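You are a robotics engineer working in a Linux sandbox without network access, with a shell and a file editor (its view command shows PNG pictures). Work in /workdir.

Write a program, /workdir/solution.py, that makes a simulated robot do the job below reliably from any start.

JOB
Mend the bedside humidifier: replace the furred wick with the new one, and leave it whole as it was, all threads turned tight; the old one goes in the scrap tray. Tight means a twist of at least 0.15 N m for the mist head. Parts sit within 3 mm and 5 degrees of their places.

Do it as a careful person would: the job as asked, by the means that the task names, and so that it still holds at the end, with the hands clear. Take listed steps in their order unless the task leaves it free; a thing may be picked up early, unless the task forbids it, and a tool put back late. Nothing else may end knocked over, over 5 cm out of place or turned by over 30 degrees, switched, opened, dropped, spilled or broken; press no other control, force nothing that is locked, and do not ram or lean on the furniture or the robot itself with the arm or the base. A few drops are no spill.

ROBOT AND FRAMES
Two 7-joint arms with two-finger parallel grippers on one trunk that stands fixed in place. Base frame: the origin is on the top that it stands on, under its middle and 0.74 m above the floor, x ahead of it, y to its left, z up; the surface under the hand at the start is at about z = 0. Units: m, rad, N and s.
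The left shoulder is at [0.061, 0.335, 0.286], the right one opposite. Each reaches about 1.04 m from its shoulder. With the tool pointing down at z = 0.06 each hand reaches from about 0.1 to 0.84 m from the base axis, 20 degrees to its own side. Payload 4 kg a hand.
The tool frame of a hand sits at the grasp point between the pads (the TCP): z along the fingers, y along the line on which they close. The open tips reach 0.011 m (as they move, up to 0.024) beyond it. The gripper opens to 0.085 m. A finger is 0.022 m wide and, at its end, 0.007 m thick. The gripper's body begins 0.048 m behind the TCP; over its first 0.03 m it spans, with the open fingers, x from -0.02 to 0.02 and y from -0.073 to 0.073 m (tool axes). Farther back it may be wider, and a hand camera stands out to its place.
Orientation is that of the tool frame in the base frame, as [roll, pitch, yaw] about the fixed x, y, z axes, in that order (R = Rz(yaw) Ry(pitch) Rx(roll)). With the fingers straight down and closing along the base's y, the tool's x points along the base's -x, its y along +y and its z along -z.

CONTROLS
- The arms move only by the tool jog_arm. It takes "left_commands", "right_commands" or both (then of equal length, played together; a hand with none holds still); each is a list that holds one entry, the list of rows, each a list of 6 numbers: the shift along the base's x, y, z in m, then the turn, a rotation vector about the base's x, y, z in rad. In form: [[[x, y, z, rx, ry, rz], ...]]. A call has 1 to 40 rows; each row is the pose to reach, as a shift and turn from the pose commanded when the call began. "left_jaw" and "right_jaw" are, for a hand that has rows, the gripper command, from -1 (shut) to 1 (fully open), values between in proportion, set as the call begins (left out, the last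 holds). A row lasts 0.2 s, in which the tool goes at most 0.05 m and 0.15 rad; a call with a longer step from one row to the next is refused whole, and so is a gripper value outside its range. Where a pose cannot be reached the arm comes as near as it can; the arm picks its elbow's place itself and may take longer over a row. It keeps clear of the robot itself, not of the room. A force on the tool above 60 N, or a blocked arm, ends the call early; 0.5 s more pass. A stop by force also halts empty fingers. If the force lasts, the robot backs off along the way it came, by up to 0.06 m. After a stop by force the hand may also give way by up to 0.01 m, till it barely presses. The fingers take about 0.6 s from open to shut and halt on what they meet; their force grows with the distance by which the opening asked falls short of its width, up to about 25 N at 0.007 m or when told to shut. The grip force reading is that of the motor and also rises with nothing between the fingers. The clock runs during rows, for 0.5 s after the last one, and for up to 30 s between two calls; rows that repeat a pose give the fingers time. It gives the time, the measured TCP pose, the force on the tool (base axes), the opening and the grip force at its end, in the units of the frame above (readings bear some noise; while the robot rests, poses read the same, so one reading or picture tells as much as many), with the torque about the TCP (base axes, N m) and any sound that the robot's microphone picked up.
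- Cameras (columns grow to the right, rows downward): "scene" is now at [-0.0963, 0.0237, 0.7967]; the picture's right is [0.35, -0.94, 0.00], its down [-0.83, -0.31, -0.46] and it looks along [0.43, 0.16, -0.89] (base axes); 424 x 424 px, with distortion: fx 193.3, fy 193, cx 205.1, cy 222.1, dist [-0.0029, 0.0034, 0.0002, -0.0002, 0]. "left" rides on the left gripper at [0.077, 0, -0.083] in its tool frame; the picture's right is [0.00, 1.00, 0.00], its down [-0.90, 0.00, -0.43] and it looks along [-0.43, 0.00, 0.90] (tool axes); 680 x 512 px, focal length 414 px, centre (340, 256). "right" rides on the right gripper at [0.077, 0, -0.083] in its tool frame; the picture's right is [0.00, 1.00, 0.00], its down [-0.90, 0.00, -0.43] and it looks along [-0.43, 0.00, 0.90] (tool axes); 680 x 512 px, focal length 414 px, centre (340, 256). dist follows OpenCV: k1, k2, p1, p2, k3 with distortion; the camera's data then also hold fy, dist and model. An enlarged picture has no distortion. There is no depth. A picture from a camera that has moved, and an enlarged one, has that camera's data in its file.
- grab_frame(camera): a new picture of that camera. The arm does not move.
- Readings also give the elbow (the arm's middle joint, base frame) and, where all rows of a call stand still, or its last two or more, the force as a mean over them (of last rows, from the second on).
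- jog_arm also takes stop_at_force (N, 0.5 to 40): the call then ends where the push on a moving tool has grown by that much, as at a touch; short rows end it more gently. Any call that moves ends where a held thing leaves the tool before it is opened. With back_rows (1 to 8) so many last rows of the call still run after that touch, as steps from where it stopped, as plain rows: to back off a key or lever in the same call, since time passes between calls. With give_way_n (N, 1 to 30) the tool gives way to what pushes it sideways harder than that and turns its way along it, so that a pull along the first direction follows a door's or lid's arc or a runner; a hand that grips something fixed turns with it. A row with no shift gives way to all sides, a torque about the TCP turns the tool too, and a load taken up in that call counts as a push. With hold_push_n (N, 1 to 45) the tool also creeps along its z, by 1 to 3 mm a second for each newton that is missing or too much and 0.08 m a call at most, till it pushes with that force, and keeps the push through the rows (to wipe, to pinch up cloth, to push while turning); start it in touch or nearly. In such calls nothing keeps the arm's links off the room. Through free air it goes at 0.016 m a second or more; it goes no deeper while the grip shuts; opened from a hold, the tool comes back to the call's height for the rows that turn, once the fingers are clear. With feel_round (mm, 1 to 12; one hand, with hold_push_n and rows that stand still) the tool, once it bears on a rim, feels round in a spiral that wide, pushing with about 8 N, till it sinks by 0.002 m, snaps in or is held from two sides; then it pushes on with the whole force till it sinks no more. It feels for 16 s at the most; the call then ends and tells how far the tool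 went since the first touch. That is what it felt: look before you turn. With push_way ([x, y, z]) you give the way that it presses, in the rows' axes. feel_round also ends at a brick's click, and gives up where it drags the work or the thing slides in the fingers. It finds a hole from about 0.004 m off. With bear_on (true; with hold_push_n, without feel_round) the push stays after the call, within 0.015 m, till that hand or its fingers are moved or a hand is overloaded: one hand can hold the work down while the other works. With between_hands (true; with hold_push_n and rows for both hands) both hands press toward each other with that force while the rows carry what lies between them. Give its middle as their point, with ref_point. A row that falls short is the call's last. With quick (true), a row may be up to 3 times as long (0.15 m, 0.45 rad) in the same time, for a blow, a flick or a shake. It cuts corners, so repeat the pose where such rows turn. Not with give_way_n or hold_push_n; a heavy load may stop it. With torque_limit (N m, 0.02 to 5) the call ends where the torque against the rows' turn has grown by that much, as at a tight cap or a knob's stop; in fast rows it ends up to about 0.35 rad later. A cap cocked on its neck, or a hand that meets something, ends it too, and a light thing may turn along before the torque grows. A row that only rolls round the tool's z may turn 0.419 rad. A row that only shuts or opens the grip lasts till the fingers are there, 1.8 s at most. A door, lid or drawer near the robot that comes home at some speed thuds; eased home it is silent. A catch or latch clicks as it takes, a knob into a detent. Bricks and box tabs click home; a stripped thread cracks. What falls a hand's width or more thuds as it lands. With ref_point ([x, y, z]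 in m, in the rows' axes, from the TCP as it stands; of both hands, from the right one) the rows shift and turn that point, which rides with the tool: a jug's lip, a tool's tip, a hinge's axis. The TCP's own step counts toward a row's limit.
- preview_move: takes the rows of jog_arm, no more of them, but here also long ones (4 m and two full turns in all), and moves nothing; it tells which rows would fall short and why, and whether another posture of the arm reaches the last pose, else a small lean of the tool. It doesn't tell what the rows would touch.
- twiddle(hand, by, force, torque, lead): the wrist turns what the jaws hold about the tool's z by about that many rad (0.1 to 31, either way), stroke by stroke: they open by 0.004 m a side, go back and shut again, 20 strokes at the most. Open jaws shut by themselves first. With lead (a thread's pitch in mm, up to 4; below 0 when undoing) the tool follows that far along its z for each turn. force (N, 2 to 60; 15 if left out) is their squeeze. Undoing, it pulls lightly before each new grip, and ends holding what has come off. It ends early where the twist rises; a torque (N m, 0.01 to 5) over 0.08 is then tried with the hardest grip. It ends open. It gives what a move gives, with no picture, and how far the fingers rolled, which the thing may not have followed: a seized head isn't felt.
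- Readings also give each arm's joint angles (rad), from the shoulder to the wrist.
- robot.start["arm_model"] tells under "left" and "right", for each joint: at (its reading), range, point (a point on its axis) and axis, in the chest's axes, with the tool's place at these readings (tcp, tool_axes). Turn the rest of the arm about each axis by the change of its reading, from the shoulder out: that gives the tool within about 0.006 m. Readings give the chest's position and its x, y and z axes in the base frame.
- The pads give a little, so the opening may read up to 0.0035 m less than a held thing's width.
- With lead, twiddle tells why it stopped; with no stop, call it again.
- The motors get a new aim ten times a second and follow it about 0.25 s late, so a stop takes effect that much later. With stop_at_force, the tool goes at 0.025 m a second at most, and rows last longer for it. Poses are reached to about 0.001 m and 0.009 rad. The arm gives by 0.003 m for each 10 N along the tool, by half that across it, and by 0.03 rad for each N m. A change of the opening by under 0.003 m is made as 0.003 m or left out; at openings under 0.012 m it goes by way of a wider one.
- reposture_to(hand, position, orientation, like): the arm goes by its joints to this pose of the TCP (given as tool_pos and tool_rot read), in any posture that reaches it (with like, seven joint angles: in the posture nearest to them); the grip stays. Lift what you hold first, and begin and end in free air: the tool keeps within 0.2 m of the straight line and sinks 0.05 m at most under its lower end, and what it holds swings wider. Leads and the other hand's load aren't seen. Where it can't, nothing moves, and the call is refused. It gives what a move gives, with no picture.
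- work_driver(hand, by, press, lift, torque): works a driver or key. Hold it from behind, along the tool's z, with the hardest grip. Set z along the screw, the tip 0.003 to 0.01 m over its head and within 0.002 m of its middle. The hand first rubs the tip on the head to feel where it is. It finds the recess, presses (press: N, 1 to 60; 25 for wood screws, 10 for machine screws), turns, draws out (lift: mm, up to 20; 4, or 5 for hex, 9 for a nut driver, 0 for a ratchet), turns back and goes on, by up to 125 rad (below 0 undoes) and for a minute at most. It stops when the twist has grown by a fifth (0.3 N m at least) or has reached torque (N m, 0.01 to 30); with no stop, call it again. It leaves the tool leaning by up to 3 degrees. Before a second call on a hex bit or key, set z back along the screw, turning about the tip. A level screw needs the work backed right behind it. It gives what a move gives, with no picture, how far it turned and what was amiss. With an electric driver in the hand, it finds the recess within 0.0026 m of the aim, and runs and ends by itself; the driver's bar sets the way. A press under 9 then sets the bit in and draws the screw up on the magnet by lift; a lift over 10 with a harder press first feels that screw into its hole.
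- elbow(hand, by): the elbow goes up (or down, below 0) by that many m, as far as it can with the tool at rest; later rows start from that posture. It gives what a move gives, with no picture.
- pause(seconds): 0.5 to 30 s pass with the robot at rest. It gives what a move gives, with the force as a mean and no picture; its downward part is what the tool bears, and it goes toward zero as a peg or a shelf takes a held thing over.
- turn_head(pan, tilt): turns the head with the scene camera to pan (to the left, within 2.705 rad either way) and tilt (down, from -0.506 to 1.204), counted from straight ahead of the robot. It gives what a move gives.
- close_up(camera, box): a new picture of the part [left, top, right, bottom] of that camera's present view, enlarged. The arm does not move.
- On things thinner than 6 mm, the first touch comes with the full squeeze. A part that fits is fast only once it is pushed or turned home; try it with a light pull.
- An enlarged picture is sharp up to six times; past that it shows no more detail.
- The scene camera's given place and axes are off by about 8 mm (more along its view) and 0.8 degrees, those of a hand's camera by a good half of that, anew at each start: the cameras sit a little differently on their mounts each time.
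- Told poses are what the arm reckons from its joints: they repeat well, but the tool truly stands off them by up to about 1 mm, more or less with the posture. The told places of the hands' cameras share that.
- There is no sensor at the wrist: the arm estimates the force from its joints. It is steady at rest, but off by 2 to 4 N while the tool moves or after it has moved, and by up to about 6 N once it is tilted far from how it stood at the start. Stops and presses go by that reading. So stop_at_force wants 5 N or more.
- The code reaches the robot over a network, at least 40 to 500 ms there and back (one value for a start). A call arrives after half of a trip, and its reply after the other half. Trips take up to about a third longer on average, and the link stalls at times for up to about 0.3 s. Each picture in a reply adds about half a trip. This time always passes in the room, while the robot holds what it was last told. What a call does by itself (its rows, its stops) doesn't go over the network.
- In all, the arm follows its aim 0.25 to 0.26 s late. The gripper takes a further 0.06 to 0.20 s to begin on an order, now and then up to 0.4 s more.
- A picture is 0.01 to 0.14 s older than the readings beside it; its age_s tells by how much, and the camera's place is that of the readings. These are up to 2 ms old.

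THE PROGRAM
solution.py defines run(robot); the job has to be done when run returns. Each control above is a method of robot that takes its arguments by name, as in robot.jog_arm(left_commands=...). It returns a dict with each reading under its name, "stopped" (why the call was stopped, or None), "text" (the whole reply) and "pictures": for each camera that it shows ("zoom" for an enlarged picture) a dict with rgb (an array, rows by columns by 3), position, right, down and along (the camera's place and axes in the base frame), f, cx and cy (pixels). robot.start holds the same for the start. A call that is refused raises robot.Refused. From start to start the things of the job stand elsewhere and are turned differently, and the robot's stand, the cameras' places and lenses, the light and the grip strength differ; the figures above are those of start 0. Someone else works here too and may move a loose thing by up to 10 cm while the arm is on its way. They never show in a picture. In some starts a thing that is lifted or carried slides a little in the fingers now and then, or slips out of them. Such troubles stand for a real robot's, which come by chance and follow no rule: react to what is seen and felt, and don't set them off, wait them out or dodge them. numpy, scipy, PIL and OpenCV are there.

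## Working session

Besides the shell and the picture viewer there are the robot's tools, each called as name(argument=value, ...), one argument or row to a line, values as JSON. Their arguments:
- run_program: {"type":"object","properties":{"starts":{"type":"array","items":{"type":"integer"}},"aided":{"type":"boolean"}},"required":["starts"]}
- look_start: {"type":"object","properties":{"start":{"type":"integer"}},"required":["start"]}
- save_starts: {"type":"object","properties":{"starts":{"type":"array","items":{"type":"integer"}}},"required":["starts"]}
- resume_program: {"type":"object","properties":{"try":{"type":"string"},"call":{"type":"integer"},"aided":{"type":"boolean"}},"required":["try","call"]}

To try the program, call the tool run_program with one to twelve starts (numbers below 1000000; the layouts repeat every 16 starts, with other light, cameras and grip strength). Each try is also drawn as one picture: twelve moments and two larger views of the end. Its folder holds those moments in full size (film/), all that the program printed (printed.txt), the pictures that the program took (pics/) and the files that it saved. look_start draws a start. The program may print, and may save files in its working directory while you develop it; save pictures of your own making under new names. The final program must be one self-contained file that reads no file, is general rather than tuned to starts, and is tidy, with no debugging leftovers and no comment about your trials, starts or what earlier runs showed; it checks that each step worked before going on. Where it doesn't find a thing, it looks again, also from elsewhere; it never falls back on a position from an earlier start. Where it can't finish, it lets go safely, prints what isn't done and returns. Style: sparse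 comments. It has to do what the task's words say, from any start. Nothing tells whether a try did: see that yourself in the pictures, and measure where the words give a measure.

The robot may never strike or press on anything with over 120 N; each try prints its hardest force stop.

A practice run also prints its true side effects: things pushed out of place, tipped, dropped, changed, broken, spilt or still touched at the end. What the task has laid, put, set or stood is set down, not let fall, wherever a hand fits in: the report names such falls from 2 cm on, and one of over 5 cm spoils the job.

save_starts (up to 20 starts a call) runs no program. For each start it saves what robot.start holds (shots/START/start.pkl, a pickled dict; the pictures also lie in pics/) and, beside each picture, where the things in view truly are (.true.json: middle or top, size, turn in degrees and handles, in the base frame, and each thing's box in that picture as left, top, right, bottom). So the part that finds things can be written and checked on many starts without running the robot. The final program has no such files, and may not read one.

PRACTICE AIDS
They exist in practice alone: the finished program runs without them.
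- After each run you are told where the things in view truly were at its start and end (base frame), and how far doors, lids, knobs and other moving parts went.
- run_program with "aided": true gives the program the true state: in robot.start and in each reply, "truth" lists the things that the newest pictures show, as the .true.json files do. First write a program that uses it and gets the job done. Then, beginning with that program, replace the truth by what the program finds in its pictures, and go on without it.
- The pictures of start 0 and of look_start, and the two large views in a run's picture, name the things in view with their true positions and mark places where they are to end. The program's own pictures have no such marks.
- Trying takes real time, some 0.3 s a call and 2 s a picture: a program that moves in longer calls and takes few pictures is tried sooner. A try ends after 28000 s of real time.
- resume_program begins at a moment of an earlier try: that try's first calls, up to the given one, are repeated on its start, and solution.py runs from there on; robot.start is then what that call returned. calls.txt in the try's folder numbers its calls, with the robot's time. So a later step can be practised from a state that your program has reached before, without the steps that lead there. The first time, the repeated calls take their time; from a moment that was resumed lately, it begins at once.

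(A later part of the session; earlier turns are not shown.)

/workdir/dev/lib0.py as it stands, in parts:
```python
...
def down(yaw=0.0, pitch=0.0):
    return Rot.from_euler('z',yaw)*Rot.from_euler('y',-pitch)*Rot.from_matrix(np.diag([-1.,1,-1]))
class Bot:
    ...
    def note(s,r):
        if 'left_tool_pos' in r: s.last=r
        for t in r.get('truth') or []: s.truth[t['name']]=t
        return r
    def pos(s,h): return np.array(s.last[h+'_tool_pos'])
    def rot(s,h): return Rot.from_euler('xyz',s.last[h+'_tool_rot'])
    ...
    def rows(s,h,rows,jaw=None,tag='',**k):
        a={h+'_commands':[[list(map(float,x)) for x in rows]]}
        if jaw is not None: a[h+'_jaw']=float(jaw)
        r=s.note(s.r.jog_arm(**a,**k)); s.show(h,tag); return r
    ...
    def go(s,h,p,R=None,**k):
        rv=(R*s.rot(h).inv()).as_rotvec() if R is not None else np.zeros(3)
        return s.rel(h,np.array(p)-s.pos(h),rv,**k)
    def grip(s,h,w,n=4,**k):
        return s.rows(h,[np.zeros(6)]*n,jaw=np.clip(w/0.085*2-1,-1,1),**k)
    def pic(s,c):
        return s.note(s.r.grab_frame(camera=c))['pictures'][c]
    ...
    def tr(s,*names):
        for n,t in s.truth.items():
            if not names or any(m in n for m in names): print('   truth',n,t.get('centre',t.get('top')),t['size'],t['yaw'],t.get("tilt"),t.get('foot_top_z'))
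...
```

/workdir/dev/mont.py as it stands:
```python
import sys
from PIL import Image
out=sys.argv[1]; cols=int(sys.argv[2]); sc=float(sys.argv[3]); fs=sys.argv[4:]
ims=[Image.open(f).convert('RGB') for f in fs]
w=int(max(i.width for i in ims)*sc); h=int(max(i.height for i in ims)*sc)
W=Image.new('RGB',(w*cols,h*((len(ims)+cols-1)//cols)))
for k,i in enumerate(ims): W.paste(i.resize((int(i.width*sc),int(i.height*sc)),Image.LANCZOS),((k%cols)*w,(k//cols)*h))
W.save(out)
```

View /workdir/pics/m.png

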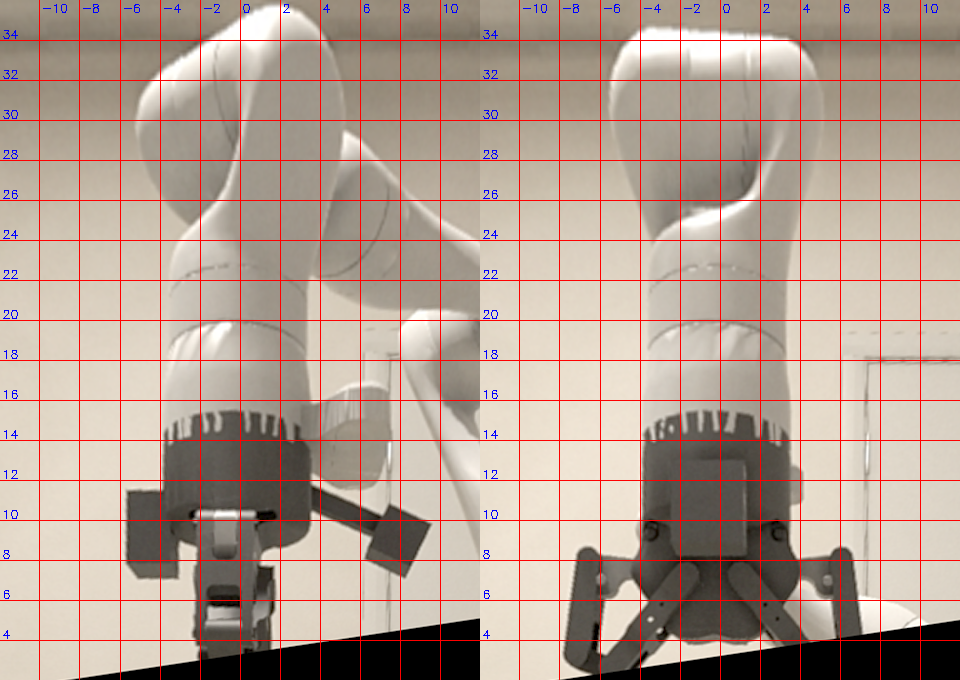

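```bash
cd /workdir; cat > dev/e8.py <<'E'
class Log(Bot):
    held=None; prev={}; rel0=None
    def show(s,h,tag=''):
        r=s.last
        extra=[l for l in r['text'].split('\n') if not l.startswith(('left_','right_','chest','head','time')) and 'joints allow' not in l]
        msg=''
        for t in r.get('truth') or []:
            n=t['name']
            if 'centre' not in t: continue
            v=np.r_[t['centre'],t['yaw'],t['tilt']]
            if n==s.held:
                rel=s.rot(h).inv().apply(v[:3]-s.pos(h))
                msg+=f' HELD {n} rel={np.round(rel*1000,1)} tilt={t["tilt"]} yaw={t["yaw"]}'
            elif n in s.prev and (np.abs(v-s.prev[n])>[.0025,.0025,.0025,3,2]).any():
                msg+=f' MOVED {n} {s.prev[n]} -> {v}'
            s.prev[n]=v
        print(f"{tag} t={r['time']} p={r[h+'_tool_pos']} F={r[h+'_wrist_force']} Tz={r[h+'_wrist_torque'][2]} w={r[h+'_width']} g={r[h+'_finger_force']} {str(extra)[:150] if extra else ''}{msg}")
def run(robot):
    b=Log(robot); h='right'
    def P(n): return np.array(b.truth[n]['centre'])
    def top(n): return b.truth[n]['foot_top_z'][1]
    b.go('left',[0.30,0.55,0.40],down(0.9))
    b.go(h,[b.pos(h)[0]-0.05,-0.3,0.38])
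    b.pic('scene')
    bd=b.truth['humidifier parts board']; a=np.radians(bd['yaw']); ex=np.array([np.cos(a),np.sin(a)])
    hood_at=P('humidifier parts board')[:2]+0.35*ex+[0.05,0]; head_at=hood_at+[0.11,0]
    Z=0.25
    def fetch(n,dz,w,lift,R=down(0)):
        print('--- fetch',n)
        b.go(h,[*P(n)[:2],Z],R,jaw=w/0.0425-1)
        for k in range(2):
            b.pic(h)
            b.go(h,[*P(n)[:2],top(n)+dz+0.05],R,hold=1)
        if b.truth[n]['tilt']>10: raise RuntimeError('tipped '+n)
        b.go(h,[*P(n)[:2],top(n)+dz],R,step=0.01)
        b.grip(h,0); b.held=n
    def lost():
        if b.last[h+'_width']<0.015 or 'left' in (b.last['stopped'] or ''):
            print('LOST',b.last['text']); b.held=None; b.pic(h); b.pic('scene'); b.tr(); raise RuntimeError('lost')
    def carry(p,R=None,**k):
        b.go(h,p,R,**k); lost()
    def lower(z,w=0.07):
        p=b.pos(h); carry([p[0],p[1],z+0.012]); b.pic(h)
        b.rel(h,[0,0,-0.03],step=0.003,stop_at_force=7); b.held=None; b.grip(h,w)
        b.go(h,[p[0],p[1],Z])
    try:
        fetch('humidifier hood',0.003,0.07,0.06)
        carry(b.pos(h)+[0,0,0.07],step=0.015); b.pic(h); carry([*hood_at,0.235]); lower(0.085)
        fetch('mist head',-0.004,0.07,0)
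        b.rows(h,[np.zeros(6)]*5,hold_push_n=8); b.tr('body','mist')
        b.rows(h,[[0,0,0,0,0,0.05*k] for k in range(1,11)],hold_push_n=8); b.tr('body','mist')
        r=b.note(robot.twiddle(hand=h,by=-25,lead=-2.0,force=20)); b.show(h,'tw'); b.tr('body','mist')
        carry(b.pos(h)+[0,0,0.04],step=0.01); b.pic(h); carry([*head_at,0.175],down(0)); lower(0.03)
        n='furred wick'; print('--- fetch',n)
        c=P('humidifier body'); R=down(0,0.75)
        b.go(h,[c[0],c[1],Z],down(0),jaw=0.05/0.0425-1); b.pic(h); c=P(n)
        g=np.array([c[0],c[1],0.109])-R.apply([0,0,0.016])
        b.go(h,g+[0,0,0.05],R); b.pic(h); b.go(h,g,R,step=0.01); b.grip(h,0); b.held=n; b.pic(h)
        carry(b.pos(h)+[0,0,0.085],step=0.015); b.pic(h)
        t=P('scrap tray'); R2=down(0,-0.7)
        g=np.array([t[0]+0.034,t[1],0.036])-R2.apply([0,0,0.016])
        carry([t[0],t[1],0.2]); carry([g[0],g[1],0.15],R2); b.pic(h); carry(g+[0,0,0.01],step=0.015)
        b.rel(h,[0,0,-0.02],step=0.002,stop_at_force=6); b.pic(h); b.held=None; b.grip(h,0.04); b.rel(h,[0,0,0.12]); b.pic(h); b.tr('furred')
        b.go(h,[t[0],t[1],Z],down(0))
        fetch('new wick',0.009,0.05,0)
        carry(b.pos(h)+[0,0,0.11],step=0.02); b.pic(h); c=P('humidifier body')
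        carry([c[0],c[1],0.215],hold=1); b.pic(h)
        d=P('humidifier body')-P('new wick'); carry(b.pos(h)+[d[0],d[1],-0.008],hold=1)
        b.rel(h,[0,0,-0.09],step=0.003,stop_at_force=8); b.held=None; b.grip(h,0.05); b.rel(h,[0,0,0.05]); b.pic(h); b.tr('new')
        b.go(h,[c[0],c[1],Z])
        fetch('mist head',-0.004,0.07,0)
        carry(b.pos(h)+[0,0,0.13],step=0.02); b.pic(h); c=P('humidifier body')
        carry([c[0],c[1],0.165],hold=1); b.pic(h)
        d=P('humidifier body')-P('mist head'); carry(b.pos(h)+[d[0],d[1],-0.008],hold=1)
        b.rel(h,[0,0,-0.04],step=0.002,stop_at_force=7); b.held=None; b.tr('body','mist')
        r=b.note(robot.twiddle(hand=h,by=25,lead=2.0,force=20,torque=0.2)); b.show(h,'tw'); b.tr('body','mist')
        b.grip(h,0); b.rows(h,[np.zeros(6)]*5,hold_push_n=8)
        for k in range(5):
            b.rows(h,[[0,0,0,0,0,-0.025*min(k,2)] for k in range(1,5)],hold_push_n=8); b.tr('body','mist')
        b.grip(h,0.07); b.tr('body','mist'); b.go(h,[c[0],c[1],Z],down(0))
        fetch('humidifier hood',0.003,0.07,0)
        carry(b.pos(h)+[0,0,0.15],step=0.02); b.pic(h); c=P('humidifier body')
        carry([c[0],c[1],0.225],hold=1); b.pic(h)
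        d=P('humidifier body')-P('humidifier hood'); carry(b.pos(h)+[d[0],d[1],-0.01],hold=1)
        b.rel(h,[0,0,-0.06],step=0.003,stop_at_force=8); b.held=None; b.grip(h,0.07); b.rel(h,[0,0,0.08]); b.pic(h); b.tr()
    except RuntimeError as e: print('END',e)
E
cat dev/lib0.py dev/e8.py > solution.py
```

```text
(no output)
```

run_program(
  starts=[1,3,4,5,7,8,10,13],
  aided=true,
)

```text
start 1: the program ran to its end; ended at 18 s after 15 calls; force stops 0; side effects: none; picture: runs/011_start1/film.png
truly, at the start (base frame, m): humidifier body middle [0.27, -0.085, 0.056], turned -90.0 degrees; new wick middle [0.307, -0.203, 0.053], turned -109.0 degrees; humidifier hood middle [0.27, -0.085, 0.119], turned -90.0 degrees; scrap tray inside top [0.296, 0.147, 0.014], turned -93.0 degrees; humidifier leaflet middle [0.626, -0.248, 0.133], turned -85.0 degrees; scrap tray middle [0.296, 0.147, 0.023], turned -93.0 degrees; humidifier parts board middle [0.325, -0.05, 0.016], turned -93.0 degrees
truly, at the end (base frame, m): humidifier body middle [0.27, -0.085, 0.056], turned -90.0 degrees; new wick middle [0.302, -0.191, 0.053], turned -152.0 degrees; humidifier hood middle [0.359, -0.326, 0.048], turned 106.0 degrees; mist head middle [0.27, -0.085, 0.105], turned -90.0 degrees; scrap tray inside top [0.296, 0.147, 0.014], turned -93.0 degrees; humidifier parts board middle [0.325, -0.05, 0.016], turned -93.0 degrees; humidifier leaflet middle [0.626, -0.248, 0.133], turned -85.0 degrees; scrap tray middle [0.296, 0.147, 0.023], turned -93.0 degrees
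5] F=[0.4, 0.8, 0.8] Tz=0.08 w=0.0705 g=0.1 
 t=9.5 p=[0.2707, -0.085, 0.2124] F=[-0.2, 1.5, 0.7] Tz=0.23 w=0.0705 g=0.1 
 t=10.7 p=[0.2694, -0.0848, 0.2133] F=[0.5, 1.7, 0.4] Tz=0.22 w=0.0705 g=0.1 
 t=12.6 p=[0.2701, -0.0853, 0.1632] F=[0.6, 1.2, -0.3] Tz=0.04 w=0.0705 g=0.2 
 t=14.4 p=[0.2702, -0.0852, 0.1632] F=[0.6, 1.3, -0.4] Tz=0.07 w=0.0339 g=42.0 
 t=16.0 p=[0.2699, -0.0853, 0.2342] F=[0.8, 0.5, -2.1] Tz=0.08 w=0.0339 g=42.0  HELD humidifier hood rel=[-0.1  0.5 44.2] tilt=0 yaw=-90.0
 t=17.8 p=[0.3077, -0.221, 0.2339] F=[-0.1, 3.0, 1.2] Tz=0.32 w=0.0 g=33.8 ['stopped in row 5 (right hand): the held thing left the tool; the commanded pose is now the measured one'] MOVED new wick [   0.307   -0.203    0.053 -109.       0.   ] -> [   0.3     -0.195    0.054 -152.       6.   ] HELD humidifier hood rel=[ -6.3 -26.6 157.8] tilt=73 yaw=-45.0
LOST time: 17.8
left_tool_pos: [0.2993, 0.5502, 0.3997]
left_tool_rot: [-3.138, -0.002, -2.241]
left_wrist_force: [-0.6, -1.1, -0.1]
left_wrist_torque: [0.25, -0.13, 0.08]
left_width: 0.0853
left_finger_force: 0.1
left_joint angles: [-0.716, 0.026, 0.037, 1.536, -0.005, 1.581, 2.993]
left_elbow: [0.0652, 0.341, 0.706]
right_tool_pos: [0.3077, -0.221, 0.2339]
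right_tool_rot: [3.138, 0.0, -3.14]
right_wrist_force: [-0.1, 3.0, 1.2]
right_wrist_torque: [-0.61, -0.08, 0.32]
right_width: 0.0
right_finger_force: 33.8
right_joint angles: [2.129, -0.428, 1.351, 2.142, 0.459, 1.14, 2.14]
right_elbow: [0.1582, -0.4669, 0.6709]
right joints allow a turn about the tool's z of: [5.76, -1.92]
chest position: [-0.0, -0.0001, 0.2858]
chest axes: [[1.0, 0.0, 0.0], [0.0, 1.0, 0.0], [0.0, 0.0, 1.0]]
head pan, tilt: [-0.154, 1.066]
stopped in row 5 (right hand): the held thing left the tool; the commanded pose is now the measured one
   truth humidifier body [0.27, -0.085, 0.056] [0.112, 0.112, 0.092] -90.0 0 [0.01, 0.102]
   truth new wick [0.301, -0.193, 0.053] [0.022, 0.022, 0.086] -152.0 2 [0.01, 0.097]
   truth humidifier hood [0.36, -0.315, 0.048] [0.112, 0.112, 0.082] 109.0 127 [-0.04, 0.136]
   truth scrap tray inside [0.296, 0.147, 0.014] [0.124, 0.104] -93.0 None None
   truth humidifier leaflet [0.626, -0.248, 0.133] [0.42, 0.193, 0.265] -85.0 0 [0.0, 0.265]
   truth scrap tray [0.296, 0.147, 0.023] [0.13, 0.11, 0.025] -93.0 0 [0.01, 0.035]
   truth humidifier parts board [0.325, -0.05, 0.016] [0.56, 0.3, 0.032] -93.0 0 [0.0, 0.032]
   truth mist head [0.27, -0.085, 0.105] [0.044, 0.044, 0.034] -90.0 0 [0.088, 0.122]
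END lost

start 3: the program crashed; ended at 141 s after 38 calls; force stops 0; side effects: none; picture: runs/011_start3/film.png
truly, at the start (base frame, m): humidifier body middle [0.264, 0.084, 0.056], turned -133.0 degrees; new wick middle [0.265, -0.169, 0.053], turned -66.0 degrees; humidifier hood middle [0.264, 0.084, 0.119], turned -133.0 degrees; scrap tray inside top [0.244, 0.24, 0.014], turned -85.0 degrees; humidifier leaflet middle [0.595, -0.007, 0.133], turned -89.0 degrees; humidifier parts board middle [0.3, 0.049, 0.016], turned -85.0 degrees; scrap tray middle [0.244, 0.24, 0.023], turned -85.0 degrees
truly, at the end (base frame, m): humidifier body middle [0.264, 0.084, 0.056], turned -133.0 degrees; new wick middle [0.265, -0.169, 0.053], turned -66.0 degrees; humidifier hood middle [0.381, -0.3, 0.041], turned -133.0 degrees; mist head middle [0.264, 0.084, 0.11], turned -37.0 degrees; scrap tray inside top [0.244, 0.24, 0.014], turned -85.0 degrees; humidifier parts board middle [0.301, 0.049, 0.016], turned -85.0 degrees; scrap tray middle [0.244, 0.24, 0.023], turned -85.0 degrees; humidifier leaflet middle [0.595, -0.007, 0.133], turned -89.0 degrees
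-1.1, -3.1, 1.8] Tz=0.13 w=0.0429 g=21.0 
 t=45.4 p=[0.2637, 0.0835, 0.1187] F=[-1.8, -4.7, 7.4] Tz=0.19 w=0.0429 g=20.5  HELD mist head rel=[-0.2  0.5 13.7] tilt=0 yaw=-133.0
   truth humidifier body [0.264, 0.084, 0.056] [0.112, 0.112, 0.092] -133.0 0 [0.01, 0.102]
   truth mist head [0.264, 0.084, 0.105] [0.044, 0.044, 0.034] -133.0 0 [0.088, 0.122]
 t=48.2 p=[0.263, 0.0836, 0.1186] F=[-1.7, -5.9, 8.8] Tz=-0.05 w=0.0424 g=20.4  HELD mist head rel=[-1.  -0.1 13.6] tilt=0 yaw=-106.0
   truth humidifier body [0.264, 0.084, 0.056] [0.112, 0.112, 0.092] -133.0 0 [0.01, 0.102]
   truth mist head [0.264, 0.084, 0.105] [0.044, 0.044, 0.034] -106.0 0 [0.088, 0.122]
tw t=118.7 p=[0.2635, 0.083, 0.1233] F=[-0.5, -0.2, -1.3] Tz=-0.02 w=0.064 g=0.1 ['fingers rolled: -13.788', 'strokes: 5'] HELD mist head rel=[-0.8 -0.8 13.3] tilt=0 yaw=-37.0
   truth humidifier body [0.264, 0.084, 0.056] [0.112, 0.112, 0.092] -133.0 0 [0.01, 0.102]
   truth mist head [0.264, 0.084, 0.11] [0.044, 0.044, 0.034] -37.0 0 [0.093, 0.126]
 t=120.3 p=[0.2633, 0.083, 0.1632] F=[0.5, 0.6, -1.6] Tz=-0.14 w=0.064 g=0.0  HELD mist head rel=[-0.4 -1.2 53.2] tilt=0 yaw=-37.0
 t=125.3 p=[0.4902, -0.2987, 0.1755] F=[-0.3, 0.4, -2.1] Tz=-0.06 w=0.064 g=0.0  HELD mist head rel=[224.3 383.8  65.3] tilt=0 yaw=-37.0
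 t=127.9 p=[0.4911, -0.3, 0.0416] F=[0.7, -1.0, -1.6] Tz=0.02 w=0.064 g=0.0  HELD mist head rel=[225.5 384.9 -68.6] tilt=0 yaw=-37.0
 t=131.2 p=[0.4912, -0.3002, 0.0178] F=[-1.1, -0.5, 1.3] Tz=0.1 w=0.064 g=0.1 ["stopped in row 10 (right hand): the force on the tool changed by as much as was asked; the commanded pose now lies on the row's line, as far along a
 t=133.1 p=[0.4914, -0.3001, 0.0178] F=[-0.3, -0.4, -0.1] Tz=0.09 w=0.0701 g=0.1 
 t=136.2 p=[0.4897, -0.2982, 0.2487] F=[-2.0, 0.5, -2.0] Tz=-0.04 w=0.0701 g=0.2 
--- fetch furred wick
 t=140.2 p=[0.2636, 0.0836, 0.2503] F=[-0.6, -1.2, 1.0] Tz=0.0 w=0.0499 g=0.0 
Traceback (most recent call last):
  File "solution.py", line 101, in run
    b.go(h,[c[0],c[1],Z],down(0),jaw=0.05/0.0425-1); b.pic(h); c=P(n)
                                                                 ~^^^
  File "solution.py", line 65, in P
    def P(n): return np.array(b.truth[n]['centre'])
                              ~~~~~~~^^^
KeyError: 'furred wick'

start 4: the program ran to its end; ended at 16 s after 13 calls; force stops 0; side effects: none; picture: runs/011_start4/film.png
truly, at the start (base frame, m): humidifier body middle [0.265, 0.038, 0.056], turned -105.0 degrees; new wick middle [0.301, -0.167, 0.053], turned -101.0 degrees; humidifier hood middle [0.265, 0.038, 0.119], turned -105.0 degrees; mist head middle [0.265, 0.038, 0.105], turned -105.0 degrees; scrap tray inside top [0.283, 0.202, 0.014], turned -93.0 degrees; humidifier leaflet middle [0.614, -0.063, 0.133], turned -94.0 degrees; humidifier parts board middle [0.311, 0.005, 0.016], turned -93.0 degrees; scrap tray middle [0.283, 0.202, 0.023], turned -93.0 degrees
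truly, at the end (base frame, m): humidifier body middle [0.265, 0.038, 0.056], turned -105.0 degrees; new wick middle [0.301, -0.167, 0.053], turned -101.0 degrees; humidifier hood middle [0.265, 0.039, 0.119], turned -105.0 degrees; mist head middle [0.265, 0.038, 0.105], turned -105.0 degrees; scrap tray inside top [0.283, 0.202, 0.014], turned -93.0 degrees; humidifier parts board middle [0.311, 0.005, 0.016], turned -93.0 degrees; scrap tray middle [0.283, 0.202, 0.023], turned -93.0 degrees; humidifier leaflet middle [0.614, -0.063, 0.133], turned -94.0 degrees
 t=2.8 p=[0.3, 0.5505, 0.4006] F=[1.1, -1.2, 0.4] Tz=0.03 w=0.0853 g=0.1 
 t=4.7 p=[0.3101, -0.3003, 0.3801] F=[-0.7, 0.7, 1.0] Tz=-0.18 w=0.0853 g=0.1 
--- fetch humidifier hood
 t=8.1 p=[0.2655, 0.0386, 0.2495] F=[-1.1, -1.7, 1.0] Tz=-0.15 w=0.0704 g=0.0 
 t=9.4 p=[0.2652, 0.0373, 0.2136] F=[0.3, 0.6, 3.3] Tz=-0.15 w=0.0704 g=0.1 
 t=10.5 p=[0.2649, 0.0383, 0.2129] F=[0.8, -0.3, 2.7] Tz=-0.24 w=0.0704 g=0.1 
 t=12.0 p=[0.265, 0.0381, 0.1631] F=[-0.5, -0.8, 1.8] Tz=-0.13 w=0.0704 g=0.0 
 t=13.8 p=[0.2649, 0.038, 0.163] F=[-0.4, -0.8, 1.8] Tz=-0.14 w=0.0326 g=34.6 
 t=15.4 p=[0.2653, 0.0381, 0.2339] F=[0.6, 1.0, 1.1] Tz=-0.36 w=0.0 g=24.1 ['stopped in row 5 (right hand): the held thing left the tool; the commanded pose is now the measured one'] HELD humidifier hood rel=[  0.3   1.3 114.9] tilt=0 yaw=-105.0
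LOST time: 15.4
left_tool_pos: [0.3001, 0.5501, 0.3998]
left_tool_rot: [3.141, 0.0, -2.237]
left_wrist_force: [0.5, -0.4, 0.6]
left_wrist_torque: [0.09, -0.09, 0.02]
left_width: 0.0853
left_finger_force: 0.0
left_joint angles: [1.292, -0.658, 1.136, 1.56, 0.614, 1.84, 2.171]
left_elbow: [-0.001, 0.5751, 0.6219]
right_tool_pos: [0.2653, 0.0381, 0.2339]
right_tool_rot: [-3.138, 0.0, 3.138]
right_wrist_force: [0.6, 1.0, 1.1]
right_wrist_torque: [-0.26, 0.28, -0.36]
right_width: 0.0
right_finger_force: 24.1
right_joint angles: [0.674, 0.394, -0.539, 1.674, 0.22, 1.136, 1.866]
right_elbow: [0.1879, -0.2361, 0.675]
right joints allow a turn about the tool's z of: [5.934, -2.094]
chest position: [-0.0, -0.0001, 0.2859]
chest axes: [[1.0, 0.0, 0.0], [0.0, 1.0, 0.0], [0.0, 0.0, 1.0]]
head pan, tilt: [0.297, 1.117]
stopped in row 5 (right hand): the held thing left the tool; the commanded pose is now the measured one
   truth humidifier body [0.265, 0.038, 0.056] [0.112, 0.112, 0.092] -105.0 0 [0.01, 0.102]
   truth new wick [0.301, -0.167, 0.053] [0.022, 0.022, 0.086] -101.0 0 [0.01, 0.096]
   truth humidifier hood [0.265, 0.039, 0.119] [0.112, 0.112, 0.082] -105.0 0 [0.078, 0.16]
   truth mist head [0.265, 0.038, 0.105] [0.044, 0.044, 0.034] -105.0 0 [0.088, 0.122]
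   truth scrap tray inside [0.283, 0.202, 0.014] [0.124, 0.104] -93.0 None None
   truth humidifier leaflet [0.614, -0.063, 0.133] [0.42, 0.193, 0.265] -94.0 0 [0.0, 0.265]
   truth humidifier parts board [0.311, 0.005, 0.016] [0.56, 0.3, 0.032] -93.0 0 [0.0, 0.032]
   truth scrap tray [0.283, 0.202, 0.023] [0.13, 0.11, 0.025] -93.0 0 [0.01, 0.035]
END lost

start 5: the program crashed; ended at 127 s after 38 calls; force stops 0; side effects: none; picture: runs/011_start5/film.png
truly, at the start (base frame, m): humidifier body middle [0.271, -0.075, 0.056], turned -115.0 degrees; new wick middle [0.206, -0.204, 0.053], turned 43.0 degrees; humidifier hood middle [0.271, -0.075, 0.119], turned -115.0 degrees; mist head middle [0.271, -0.075, 0.105], turned -115.0 degrees; scrap tray inside top [0.299, 0.159, 0.014], turned -97.0 degrees; scrap tray middle [0.299, 0.159, 0.023], turned -97.0 degrees; humidifier parts board middle [0.314, -0.039, 0.016], turned -97.0 degrees; humidifier leaflet middle [0.624, 0.029, 0.133], turned -88.0 degrees
truly, at the end (base frame, m): humidifier body middle [0.271, -0.075, 0.056], turned -115.0 degrees; new wick middle [0.206, -0.204, 0.053], turned 43.0 degrees; humidifier hood middle [0.322, -0.385, 0.041], turned -108.0 degrees; mist head middle [0.271, -0.075, 0.11], turned -15.0 degrees; scrap tray inside top [0.299, 0.159, 0.014], turned -97.0 degrees; humidifier parts board middle [0.314, -0.039, 0.016], turned -97.0 degrees; scrap tray middle [0.299, 0.159, 0.023], turned -97.0 degrees; humidifier leaflet middle [0.624, 0.029, 0.133], turned -88.0 degrees
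p=[0.2702, -0.075, 0.118] F=[0.6, -1.6, 9.1] Tz=0.16 w=0.0436 g=23.5  HELD mist head rel=[-0.8 -0.  13. ] tilt=0 yaw=-114.0
   truth humidifier body [0.271, -0.075, 0.056] [0.112, 0.112, 0.092] -115.0 0 [0.01, 0.102]
   truth mist head [0.271, -0.075, 0.105] [0.044, 0.044, 0.034] -114.0 0 [0.088, 0.122]
 t=39.8 p=[0.2705, -0.0757, 0.1181] F=[-0.6, -5.2, 9.8] Tz=0.11 w=0.0436 g=23.6  HELD mist head rel=[-0.8  0.4 13.1] tilt=0 yaw=-86.0
   truth humidifier body [0.271, -0.075, 0.056] [0.112, 0.112, 0.092] -115.0 0 [0.01, 0.102]
   truth mist head [0.271, -0.075, 0.105] [0.044, 0.044, 0.034] -86.0 0 [0.088, 0.122]
tw t=110.1 p=[0.2717, -0.0759, 0.123] F=[0.8, 0.5, -0.5] Tz=0.2 w=0.0649 g=0.0 ['fingers rolled: -13.788', 'strokes: 5'] HELD mist head rel=[-1.1  0.6 13. ] tilt=0 yaw=-15.0
   truth humidifier body [0.271, -0.075, 0.056] [0.112, 0.112, 0.092] -115.0 0 [0.01, 0.102]
   truth mist head [0.271, -0.075, 0.11] [0.044, 0.044, 0.034] -15.0 0 [0.093, 0.126]
 t=111.7 p=[0.2717, -0.076, 0.1635] F=[1.6, -1.3, -1.4] Tz=0.12 w=0.0649 g=0.0  HELD mist head rel=[-1.5  0.7 53.5] tilt=0 yaw=-15.0
 t=115.5 p=[0.4314, -0.3868, 0.1745] F=[1.3, 0.2, 0.9] Tz=0.24 w=0.0649 g=0.0  HELD mist head rel=[161.  311.4  65. ] tilt=0 yaw=-15.0
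 t=117.3 p=[0.4308, -0.3856, 0.042] F=[0.1, -0.5, -0.4] Tz=0.17 w=0.0649 g=0.0  HELD mist head rel=[159.4 310.9 -67.5] tilt=0 yaw=-15.0
 t=120.1 p=[0.4314, -0.3864, 0.0176] F=[1.5, -0.4, 2.2] Tz=0.18 w=0.0649 g=0.5 ["stopped in row 10 (right hand): the force on the tool changed by as much as was asked; the commanded pose now lies on the row's line, as far along a HELD mist head rel=[160.1 311.7 -91.9] tilt=0 yaw=-15.0
 t=121.7 p=[0.4314, -0.3864, 0.0176] F=[1.9, -0.3, 1.1] Tz=0.2 w=0.07 g=0.1 
 t=124.0 p=[0.4314, -0.386, 0.2503] F=[1.7, -0.8, 1.0] Tz=0.12 w=0.07 g=0.1 
--- fetch furred wick
 t=127.0 p=[0.2707, -0.075, 0.2496] F=[2.2, 0.1, 0.4] Tz=0.25 w=0.0499 g=0.0 
Traceback (most recent call last):
  File "solution.py", line 101, in run
    b.go(h,[c[0],c[1],Z],down(0),jaw=0.05/0.0425-1); b.pic(h); c=P(n)
                                                                 ~^^^
  File "solution.py", line 65, in P
    def P(n): return np.array(b.truth[n]['centre'])
                              ~~~~~~~^^^
KeyError: 'furred wick'

start 7: the program crashed; ended at 127 s after 38 calls; force stops 0; side effects: none; picture: runs/011_start7/film.png
truly, at the start (base frame, m): humidifier body middle [0.324, 0.031, 0.056], turned -97.0 degrees; new wick middle [0.302, -0.162, 0.053], turned -7.0 degrees; humidifier hood middle [0.324, 0.031, 0.119], turned -97.0 degrees; mist head middle [0.324, 0.031, 0.105], turned -97.0 degrees; scrap tray inside top [0.245, 0.227, 0.014], turned -80.0 degrees; humidifier leaflet middle [0.63, -0.095, 0.133], turned -89.0 degrees; scrap tray middle [0.245, 0.227, 0.023], turned -80.0 degrees; humidifier parts board middle [0.317, 0.041, 0.016], turned -80.0 degrees
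truly, at the end (base frame, m): humidifier body middle [0.324, 0.031, 0.056], turned -97.0 degrees; new wick middle [0.302, -0.162, 0.053], turned -7.0 degrees; humidifier hood middle [0.428, -0.304, 0.041], turned -97.0 degrees; mist head middle [0.324, 0.031, 0.11], turned -10.0 degrees; scrap tray inside top [0.245, 0.227, 0.014], turned -80.0 degrees; humidifier parts board middle [0.317, 0.041, 0.016], turned -80.0 degrees; scrap tray middle [0.245, 0.227, 0.023], turned -80.0 degrees; humidifier leaflet middle [0.634, -0.094, 0.133], turned -88.0 degrees
1] tilt=0 yaw=-97.0
   truth humidifier body [0.324, 0.031, 0.056] [0.112, 0.112, 0.092] -97.0 0 [0.01, 0.102]
   truth mist head [0.324, 0.031, 0.105] [0.044, 0.044, 0.034] -97.0 0 [0.088, 0.122]
 t=41.3 p=[0.3238, 0.0315, 0.1182] F=[1.6, -0.2, 8.3] Tz=-0.01 w=0.0436 g=25.9  HELD mist head rel=[ 0.1 -0.6 13.2] tilt=0 yaw=-69.0
   truth humidifier body [0.324, 0.031, 0.056] [0.112, 0.112, 0.092] -97.0 0 [0.01, 0.102]
   truth mist head [0.324, 0.031, 0.105] [0.044, 0.044, 0.034] -69.0 0 [0.088, 0.122]
tw t=111.7 p=[0.3236, 0.0311, 0.1234] F=[1.9, 1.5, -1.5] Tz=-0.01 w=0.0648 g=0.1 ['fingers rolled: -13.614', 'strokes: 5'] HELD mist head rel=[ 0.2 -0.3 13.4] tilt=0 yaw=-10.0
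   truth humidifier body [0.324, 0.031, 0.056] [0.112, 0.112, 0.092] -97.0 0 [0.01, 0.102]
   truth mist head [0.324, 0.031, 0.11] [0.044, 0.044, 0.034] -10.0 0 [0.093, 0.126]
 t=113.1 p=[0.3235, 0.031, 0.1637] F=[2.4, -0.7, -3.1] Tz=0.0 w=0.0648 g=0.1  HELD mist head rel=[ 0.5 -0.1 53.7] tilt=0 yaw=-10.0
 t=116.5 p=[0.538, -0.3039, 0.1747] F=[-0.2, 0.1, 0.2] Tz=0.01 w=0.0648 g=0.1  HELD mist head rel=[213.5 335.   65.9] tilt=0 yaw=-10.0
 t=118.1 p=[0.5377, -0.3031, 0.0431] F=[-0.9, -1.1, 2.8] Tz=0.11 w=0.0648 g=0.7  HELD mist head rel=[211.5 335.7 -65.7] tilt=0 yaw=-10.0
 t=119.8 p=[0.5378, -0.303, 0.0346] F=[2.1, 1.7, -1.9] Tz=0.03 w=0.0648 g=0.0 ["stopped in row 5 (right hand): the force on the tool changed by as much as was asked; the commanded pose now lies on the row's line, as far along as HELD mist head rel=[212.6 335.  -74.2] tilt=0 yaw=-10.0 MOVED humidifier leaflet [  0.631  -0.095   0.133 -89.      0.   ] -> [  0.634  -0.094   0.133 -88.      0.   ]
 t=121.5 p=[0.5379, -0.303, 0.0346] F=[2.1, 1.8, -1.9] Tz=0.03 w=0.0709 g=0.0 
 t=123.7 p=[0.5376, -0.304, 0.25] F=[2.3, 3.0, -2.5] Tz=0.04 w=0.0709 g=0.1 
--- fetch furred wick
 t=127.1 p=[0.3239, 0.031, 0.2494] F=[2.2, -1.7, -2.1] Tz=0.05 w=0.0508 g=0.0 
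Traceback (most recent call last):
  File "solution.py", line 101, in run
    b.go(h,[c[0],c[1],Z],down(0),jaw=0.05/0.0425-1); b.pic(h); c=P(n)
                                                                 ~^^^
  File "solution.py", line 65, in P
    def P(n): return np.array(b.truth[n]['centre'])
                              ~~~~~~~^^^
KeyError: 'furred wick'

start 8: the program crashed; ended at 133 s after 38 calls; force stops 0; side effects: none; picture: runs/011_start8/film.png
truly, at the start (base frame, m): humidifier body middle [0.258, 0.04, 0.056], turned -74.0 degrees; new wick middle [0.221, -0.216, 0.053], turned 100.0 degrees; humidifier hood middle [0.258, 0.04, 0.119], turned -74.0 degrees; scrap tray inside top [0.281, 0.216, 0.014], turned -91.0 degrees; scrap tray middle [0.281, 0.216, 0.023], turned -91.0 degrees; humidifier leaflet middle [0.614, 0.179, 0.133], turned -90.0 degrees; humidifier parts board middle [0.317, 0.02, 0.016], turned -91.0 degrees
truly, at the end (base frame, m): humidifier body middle [0.258, 0.04, 0.056], turned -74.0 degrees; new wick middle [0.221, -0.216, 0.053], turned 100.0 degrees; humidifier hood middle [0.361, -0.33, 0.041], turned -74.0 degrees; mist head middle [0.258, 0.04, 0.11], turned 23.0 degrees; scrap tray inside top [0.281, 0.216, 0.014], turned -91.0 degrees; humidifier parts board middle [0.317, 0.02, 0.016], turned -91.0 degrees; scrap tray middle [0.281, 0.216, 0.023], turned -91.0 degrees; humidifier leaflet middle [0.614, 0.179, 0.133], turned -90.0 degrees
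83, 0.0397, 0.1178] F=[-0.3, 1.3, 0.8] Tz=0.26 w=0.0425 g=29.0 
 t=41.4 p=[0.2583, 0.0398, 0.1177] F=[1.8, -3.5, 7.1] Tz=0.04 w=0.0425 g=28.3  HELD mist head rel=[-0.6  0.2 12.7] tilt=0 yaw=-74.0
   truth humidifier body [0.259, 0.04, 0.056] [0.112, 0.112, 0.092] -74.0 0 [0.01, 0.102]
   truth mist head [0.259, 0.04, 0.105] [0.044, 0.044, 0.034] -74.0 0 [0.088, 0.122]
 t=44.0 p=[0.2583, 0.0396, 0.1181] F=[-0.5, -1.0, 8.7] Tz=0.02 w=0.0425 g=28.1  HELD mist head rel=[-0.7 -0.  13.1] tilt=0 yaw=-46.0
   truth humidifier body [0.259, 0.04, 0.056] [0.112, 0.112, 0.092] -74.0 0 [0.01, 0.102]
   truth mist head [0.259, 0.04, 0.105] [0.044, 0.044, 0.034] -46.0 0 [0.088, 0.122]
tw t=114.5 p=[0.2582, 0.0396, 0.1231] F=[0.4, 1.5, -1.4] Tz=0.06 w=0.0637 g=0.1 ['fingers rolled: -13.788', 'strokes: 5'] HELD mist head rel=[-0.3  0.1 13.1] tilt=0 yaw=23.0
   truth humidifier body [0.258, 0.04, 0.056] [0.112, 0.112, 0.092] -74.0 0 [0.01, 0.102]
   truth mist head [0.258, 0.04, 0.11] [0.044, 0.044, 0.034] 23.0 0 [0.093, 0.126]
 t=116.0 p=[0.2577, 0.0397, 0.1629] F=[0.9, 0.4, -1.3] Tz=-0.13 w=0.0637 g=0.0  HELD mist head rel=[ 0.5 -0.4 52.9] tilt=0 yaw=23.0
 t=120.0 p=[0.4711, -0.3306, 0.1753] F=[-0.4, 2.4, -1.1] Tz=-0.07 w=0.0637 g=0.0  HELD mist head rel=[214.1 369.7  67. ] tilt=0 yaw=23.0
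 t=121.7 p=[0.4714, -0.329, 0.0416] F=[1.2, 1.0, 0.6] Tz=0.11 w=0.0637 g=0.1  HELD mist head rel=[213.5 369.2 -67.2] tilt=0 yaw=23.0
 t=124.8 p=[0.4719, -0.3283, 0.0199] F=[1.1, 1.1, 6.8] Tz=0.04 w=0.0544 g=1.4 ["stopped in row 10 (right hand): the force on the tool changed by as much as was asked; the commanded pose now lies on the row's line, as far along a
 t=126.9 p=[0.4719, -0.328, 0.0195] F=[0.8, 0.6, -0.6] Tz=0.14 w=0.0706 g=0.0 
 t=129.4 p=[0.4704, -0.3327, 0.2484] F=[1.1, 1.0, -1.6] Tz=0.14 w=0.0706 g=0.0 
--- fetch furred wick
 t=133.1 p=[0.258, 0.0404, 0.2494] F=[0.5, 1.6, -1.5] Tz=0.12 w=0.0504 g=0.1 
Traceback (most recent call last):
  File "solution.py", line 101, in run
    b.go(h,[c[0],c[1],Z],down(0),jaw=0.05/0.0425-1); b.pic(h); c=P(n)
                                                                 ~^^^
  File "solution.py", line 65, in P
    def P(n): return np.array(b.truth[n]['centre'])
                              ~~~~~~~^^^
KeyError: 'furred wick'

start 10: the program crashed; ended at 141 s after 38 calls; force stops 0; side effects: none; picture: runs/011_start10/film.png
truly, at the start (base frame, m): humidifier body middle [0.326, -0.048, 0.056], turned -142.0 degrees; new wick middle [0.222, -0.173, 0.053], turned 104.0 degrees; humidifier hood middle [0.326, -0.048, 0.119], turned -142.0 degrees; mist head middle [0.326, -0.048, 0.105], turned -142.0 degrees; scrap tray inside top [0.311, 0.124, 0.014], turned -97.0 degrees; scrap tray middle [0.311, 0.124, 0.023], turned -97.0 degrees; humidifier parts board middle [0.329, -0.075, 0.016], turned -97.0 degrees; humidifier leaflet middle [0.645, -0.062, 0.133], turned -92.0 degrees
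truly, at the end (base frame, m): humidifier body middle [0.327, -0.048, 0.056], turned -142.0 degrees; new wick middle [0.222, -0.173, 0.053], turned 104.0 degrees; humidifier hood middle [0.337, -0.422, 0.041], turned -142.0 degrees; mist head middle [0.327, -0.048, 0.11], turned -53.0 degrees; scrap tray inside top [0.311, 0.124, 0.014], turned -97.0 degrees; humidifier parts board middle [0.329, -0.075, 0.016], turned -97.0 degrees; scrap tray middle [0.311, 0.124, 0.023], turned -97.0 degrees; humidifier leaflet middle [0.645, -0.062, 0.133], turned -92.0 degrees
.0484, 0.1178] F=[-1.0, -3.5, 9.0] Tz=0.11 w=0.0436 g=24.5  HELD mist head rel=[-0.2 -0.5 12.8] tilt=0 yaw=-142.0
   truth humidifier body [0.326, -0.049, 0.056] [0.112, 0.112, 0.092] -142.0 0 [0.01, 0.102]
   truth mist head [0.326, -0.049, 0.105] [0.044, 0.044, 0.034] -142.0 0 [0.088, 0.122]
 t=48.9 p=[0.3258, -0.0488, 0.1179] F=[1.1, -3.9, 7.9] Tz=0.07 w=0.0436 g=24.8  HELD mist head rel=[-0.1 -0.2 12.9] tilt=0 yaw=-114.0
   truth humidifier body [0.326, -0.049, 0.056] [0.112, 0.112, 0.092] -142.0 0 [0.01, 0.102]
   truth mist head [0.326, -0.049, 0.105] [0.044, 0.044, 0.034] -114.0 0 [0.088, 0.122]
tw t=120.8 p=[0.3267, -0.0482, 0.1218] F=[1.1, 1.8, -1.1] Tz=-0.07 w=0.0644 g=0.0 ['fingers rolled: -13.614', 'strokes: 5'] HELD mist head rel=[-0.2 -0.3 11.8] tilt=0 yaw=-53.0
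   truth humidifier body [0.327, -0.048, 0.056] [0.112, 0.112, 0.092] -142.0 0 [0.01, 0.102]
   truth mist head [0.327, -0.048, 0.11] [0.044, 0.044, 0.034] -53.0 0 [0.093, 0.126]
 t=122.5 p=[0.327, -0.0481, 0.1622] F=[0.3, 0.2, 0.9] Tz=-0.09 w=0.0644 g=0.1  HELD mist head rel=[ 0.3  0.2 52.2] tilt=0 yaw=-53.0
 t=126.7 p=[0.446, -0.4229, 0.1746] F=[0.6, 1.6, -0.3] Tz=0.01 w=0.0644 g=0.1  HELD mist head rel=[119.2 374.4  67.1] tilt=0 yaw=-53.0
 t=128.7 p=[0.4462, -0.4223, 0.0417] F=[1.8, 0.0, -0.4] Tz=0.13 w=0.0644 g=0.1  HELD mist head rel=[117.9 375.  -67. ] tilt=0 yaw=-53.0
 t=132.2 p=[0.4458, -0.4226, 0.018] F=[1.2, 0.7, 1.9] Tz=0.01 w=0.0647 g=0.5 ["stopped in row 10 (right hand): the force on the tool changed by as much as was asked; the commanded pose now lies on the row's line, as far along a HELD mist head rel=[117.5 375.2 -91.4] tilt=0 yaw=-53.0
 t=134.1 p=[0.446, -0.4228, 0.018] F=[1.8, 0.0, 0.1] Tz=0.03 w=0.0703 g=0.1 
 t=136.8 p=[0.4457, -0.4225, 0.2497] F=[-0.6, -1.1, -1.4] Tz=-0.02 w=0.0703 g=0.1 
--- fetch furred wick
 t=140.4 p=[0.3273, -0.0471, 0.2503] F=[-2.2, 0.5, -0.4] Tz=0.03 w=0.0505 g=0.1 
Traceback (most recent call last):
  File "solution.py", line 101, in run
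    b.go(h,[c[0],c[1],Z],down(0),jaw=0.05/0.0425-1); b.pic(h); c=P(n)
                                                                 ~^^^
  File "solution.py", line 65, in P
    def P(n): return np.array(b.truth[n]['centre'])
                              ~~~~~~~^^^
KeyError: 'furred wick'

start 13: the program ran to its end; ended at 17 s after 13 calls; force stops 0; side effects: none; picture: runs/011_start13/film.png
truly, at the start (base frame, m): humidifier body middle [0.266, -0.04, 0.056], turned -102.0 degrees; new wick middle [0.236, -0.237, 0.053], turned 21.0 degrees; humidifier hood middle [0.266, -0.04, 0.119], turned -102.0 degrees; scrap tray inside top [0.266, 0.186, 0.014], turned -95.0 degrees; scrap tray middle [0.266, 0.186, 0.023], turned -95.0 degrees; humidifier leaflet middle [0.601, -0.18, 0.133], turned -91.0 degrees; humidifier parts board middle [0.29, -0.011, 0.016], turned -95.0 degrees
truly, at the end (base frame, m): humidifier body middle [0.266, -0.04, 0.056], turned -102.0 degrees; new wick middle [0.236, -0.237, 0.053], turned 21.0 degrees; humidifier hood middle [0.266, -0.04, 0.119], turned -102.0 degrees; mist head middle [0.266, -0.04, 0.105], turned -102.0 degrees; scrap tray inside top [0.266, 0.186, 0.014], turned -95.0 degrees; humidifier parts board middle [0.29, -0.011, 0.016], turned -95.0 degrees; scrap tray middle [0.266, 0.186, 0.023], turned -95.0 degrees; humidifier leaflet middle [0.601, -0.18, 0.133], turned -91.0 degrees
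 t=3.8 p=[0.2999, 0.5508, 0.3999] F=[-0.3, 1.5, -0.6] Tz=0.02 w=0.0852 g=0.1 
 t=5.0 p=[0.3291, -0.3009, 0.3802] F=[2.0, -2.2, 0.0] Tz=-0.15 w=0.0852 g=0.1 
--- fetch humidifier hood
 t=8.2 p=[0.2662, -0.039, 0.2506] F=[-1.0, -1.4, 1.6] Tz=-0.12 w=0.0704 g=0.0 
 t=10.5 p=[0.2665, -0.041, 0.2132] F=[-1.4, -1.7, -0.5] Tz=-0.04 w=0.0704 g=0.1 
 t=11.7 p=[0.2665, -0.0411, 0.2133] F=[-1.5, -1.3, -0.4] Tz=-0.11 w=0.0704 g=0.0 
 t=12.6 p=[0.2676, -0.0408, 0.2105] F=[-1.0, -0.3, -1.0] Tz=-0.18 w=0.0704 g=0.1 ['right hand out of reach, approached as far as the arm can: row 1 (row 1: joint 1 at its end (1 is at the shoulder); short by 0.006 m and 0.0 rad)']
 t=14.6 p=[0.2676, -0.0408, 0.2104] F=[-1.0, -0.3, -1.0] Tz=-0.19 w=0.0 g=24.4 
 t=16.2 p=[0.2678, -0.0409, 0.2813] F=[0.2, -0.3, -1.0] Tz=-0.11 w=0.0 g=24.0  HELD humidifier hood rel=[  2.1  -1.3 162.3] tilt=0 yaw=-102.0
LOST time: 16.2
left_tool_pos: [0.2996, 0.5497, 0.3999]
left_tool_rot: [-3.141, 0.002, -2.241]
left_wrist_force: [-0.7, 1.6, 0.3]
left_wrist_torque: [-0.01, 0.23, 0.02]
left_width: 0.0852
left_finger_force: 0.0
left_joint angles: [-0.846, 0.028, -0.105, 1.534, 0.003, 1.578, 2.983]
left_elbow: [0.0631, 0.342, 0.7061]
right_tool_pos: [0.2678, -0.0409, 0.2813]
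right_tool_rot: [3.128, 0.002, 3.136]
right_wrist_force: [0.2, -0.3, -1.0]
right_wrist_torque: [0.15, 0.02, -0.11]
right_width: 0.0
right_finger_force: 24.0
right_joint angles: [2.991, -0.632, 1.452, 1.822, 0.637, 1.424, 1.471]
right_elbow: [0.303, -0.3549, 0.629]
right joints allow a turn about the tool's z of: [4.887, -1.745]
chest position: [0.0, -0.0, 0.2856]
chest axes: [[1.0, 0.0, 0.0], [0.0, 1.0, 0.0], [0.0, 0.0, 1.0]]
head pan, tilt: [0.009, 0.923]
   truth humidifier body [0.266, -0.04, 0.056] [0.112, 0.112, 0.092] -102.0 0 [0.01, 0.102]
   truth new wick [0.236, -0.237, 0.053] [0.022, 0.022, 0.086] 21.0 0 [0.01, 0.096]
   truth humidifier hood [0.266, -0.04, 0.119] [0.112, 0.112, 0.082] -102.0 0 [0.078, 0.16]
   truth scrap tray inside [0.266, 0.186, 0.014] [0.124, 0.104] -95.0 None None
   truth scrap tray [0.266, 0.186, 0.023] [0.13, 0.11, 0.025] -95.0 0 [0.01, 0.035]
   truth humidifier leaflet [0.601, -0.18, 0.133] [0.42, 0.193, 0.265] -91.0 0 [0.0, 0.265]
   truth humidifier parts board [0.29, -0.011, 0.016] [0.56, 0.3, 0.032] -95.0 0 [0.0, 0.032]
   truth mist head [0.266, -0.04, 0.105] [0.044, 0.044, 0.034] -102.0 0 [0.088, 0.122]
END lost
```

```bash
cd /workdir; for s in 3 5 7 8 10; do echo == $s; grep -h "HELD humid" runs/011_start$s/printed.txt | sed 's/F=.*w=/w=/; s/\[.stopped.*HELD/STOP/; s/HELD humidifier hood//' | cut -c1-140; done; python3 dev/mont.py pics/m.png 2 0.8 $(ls runs/011_start1/pics/*.png | tail -2)
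```

```text
== 3
 t=19.2 p=[0.2635, 0.0844, 0.2329] w=-133.0
 t=23.3 p=[0.381, -0.2999, 0.2349] w=-133.0
 t=25.2 p=[0.381, -0.2992, 0.0964] w=-133.0
 t=27.7 p=[0.3811, -0.2994, 0.0853] w=-133.0
== 5
 t=16.2 p=[0.2707, -0.0759, 0.2337] w=-115.0
 t=19.2 p=[0.3211, -0.3862, 0.2346] w=-112.0
 t=20.8 p=[0.321, -0.3854, 0.0967] w=-109.0
 t=22.8 p=[0.3222, -0.3858, 0.0852] w=-108.0
== 7
 t=16.4 p=[0.3238, 0.0306, 0.2335] w=-97.0
 t=19.5 p=[0.428, -0.3042, 0.2346] w=-97.0
 t=21.1 p=[0.4272, -0.3039, 0.0965] w=-97.0
 t=23.0 p=[0.4277, -0.3036, 0.0852] w=-97.0
== 8
 t=17.6 p=[0.2584, 0.0401, 0.2337] w=-74.0
 t=21.4 p=[0.3612, -0.3306, 0.234] w=-74.0
 t=23.1 p=[0.3607, -0.3297, 0.0973] w=-74.0
 t=25.4 p=[0.3609, -0.3299, 0.0849] w=-74.0
== 10
 t=19.3 p=[0.3259, -0.0487, 0.2335] w=-142.0
 t=23.5 p=[0.3361, -0.4223, 0.234] w=-142.0
 t=25.5 p=[0.3352, -0.4216, 0.097] w=-142.0
 t=28.2 p=[0.3363, -0.422, 0.0847] w=-142.0
```

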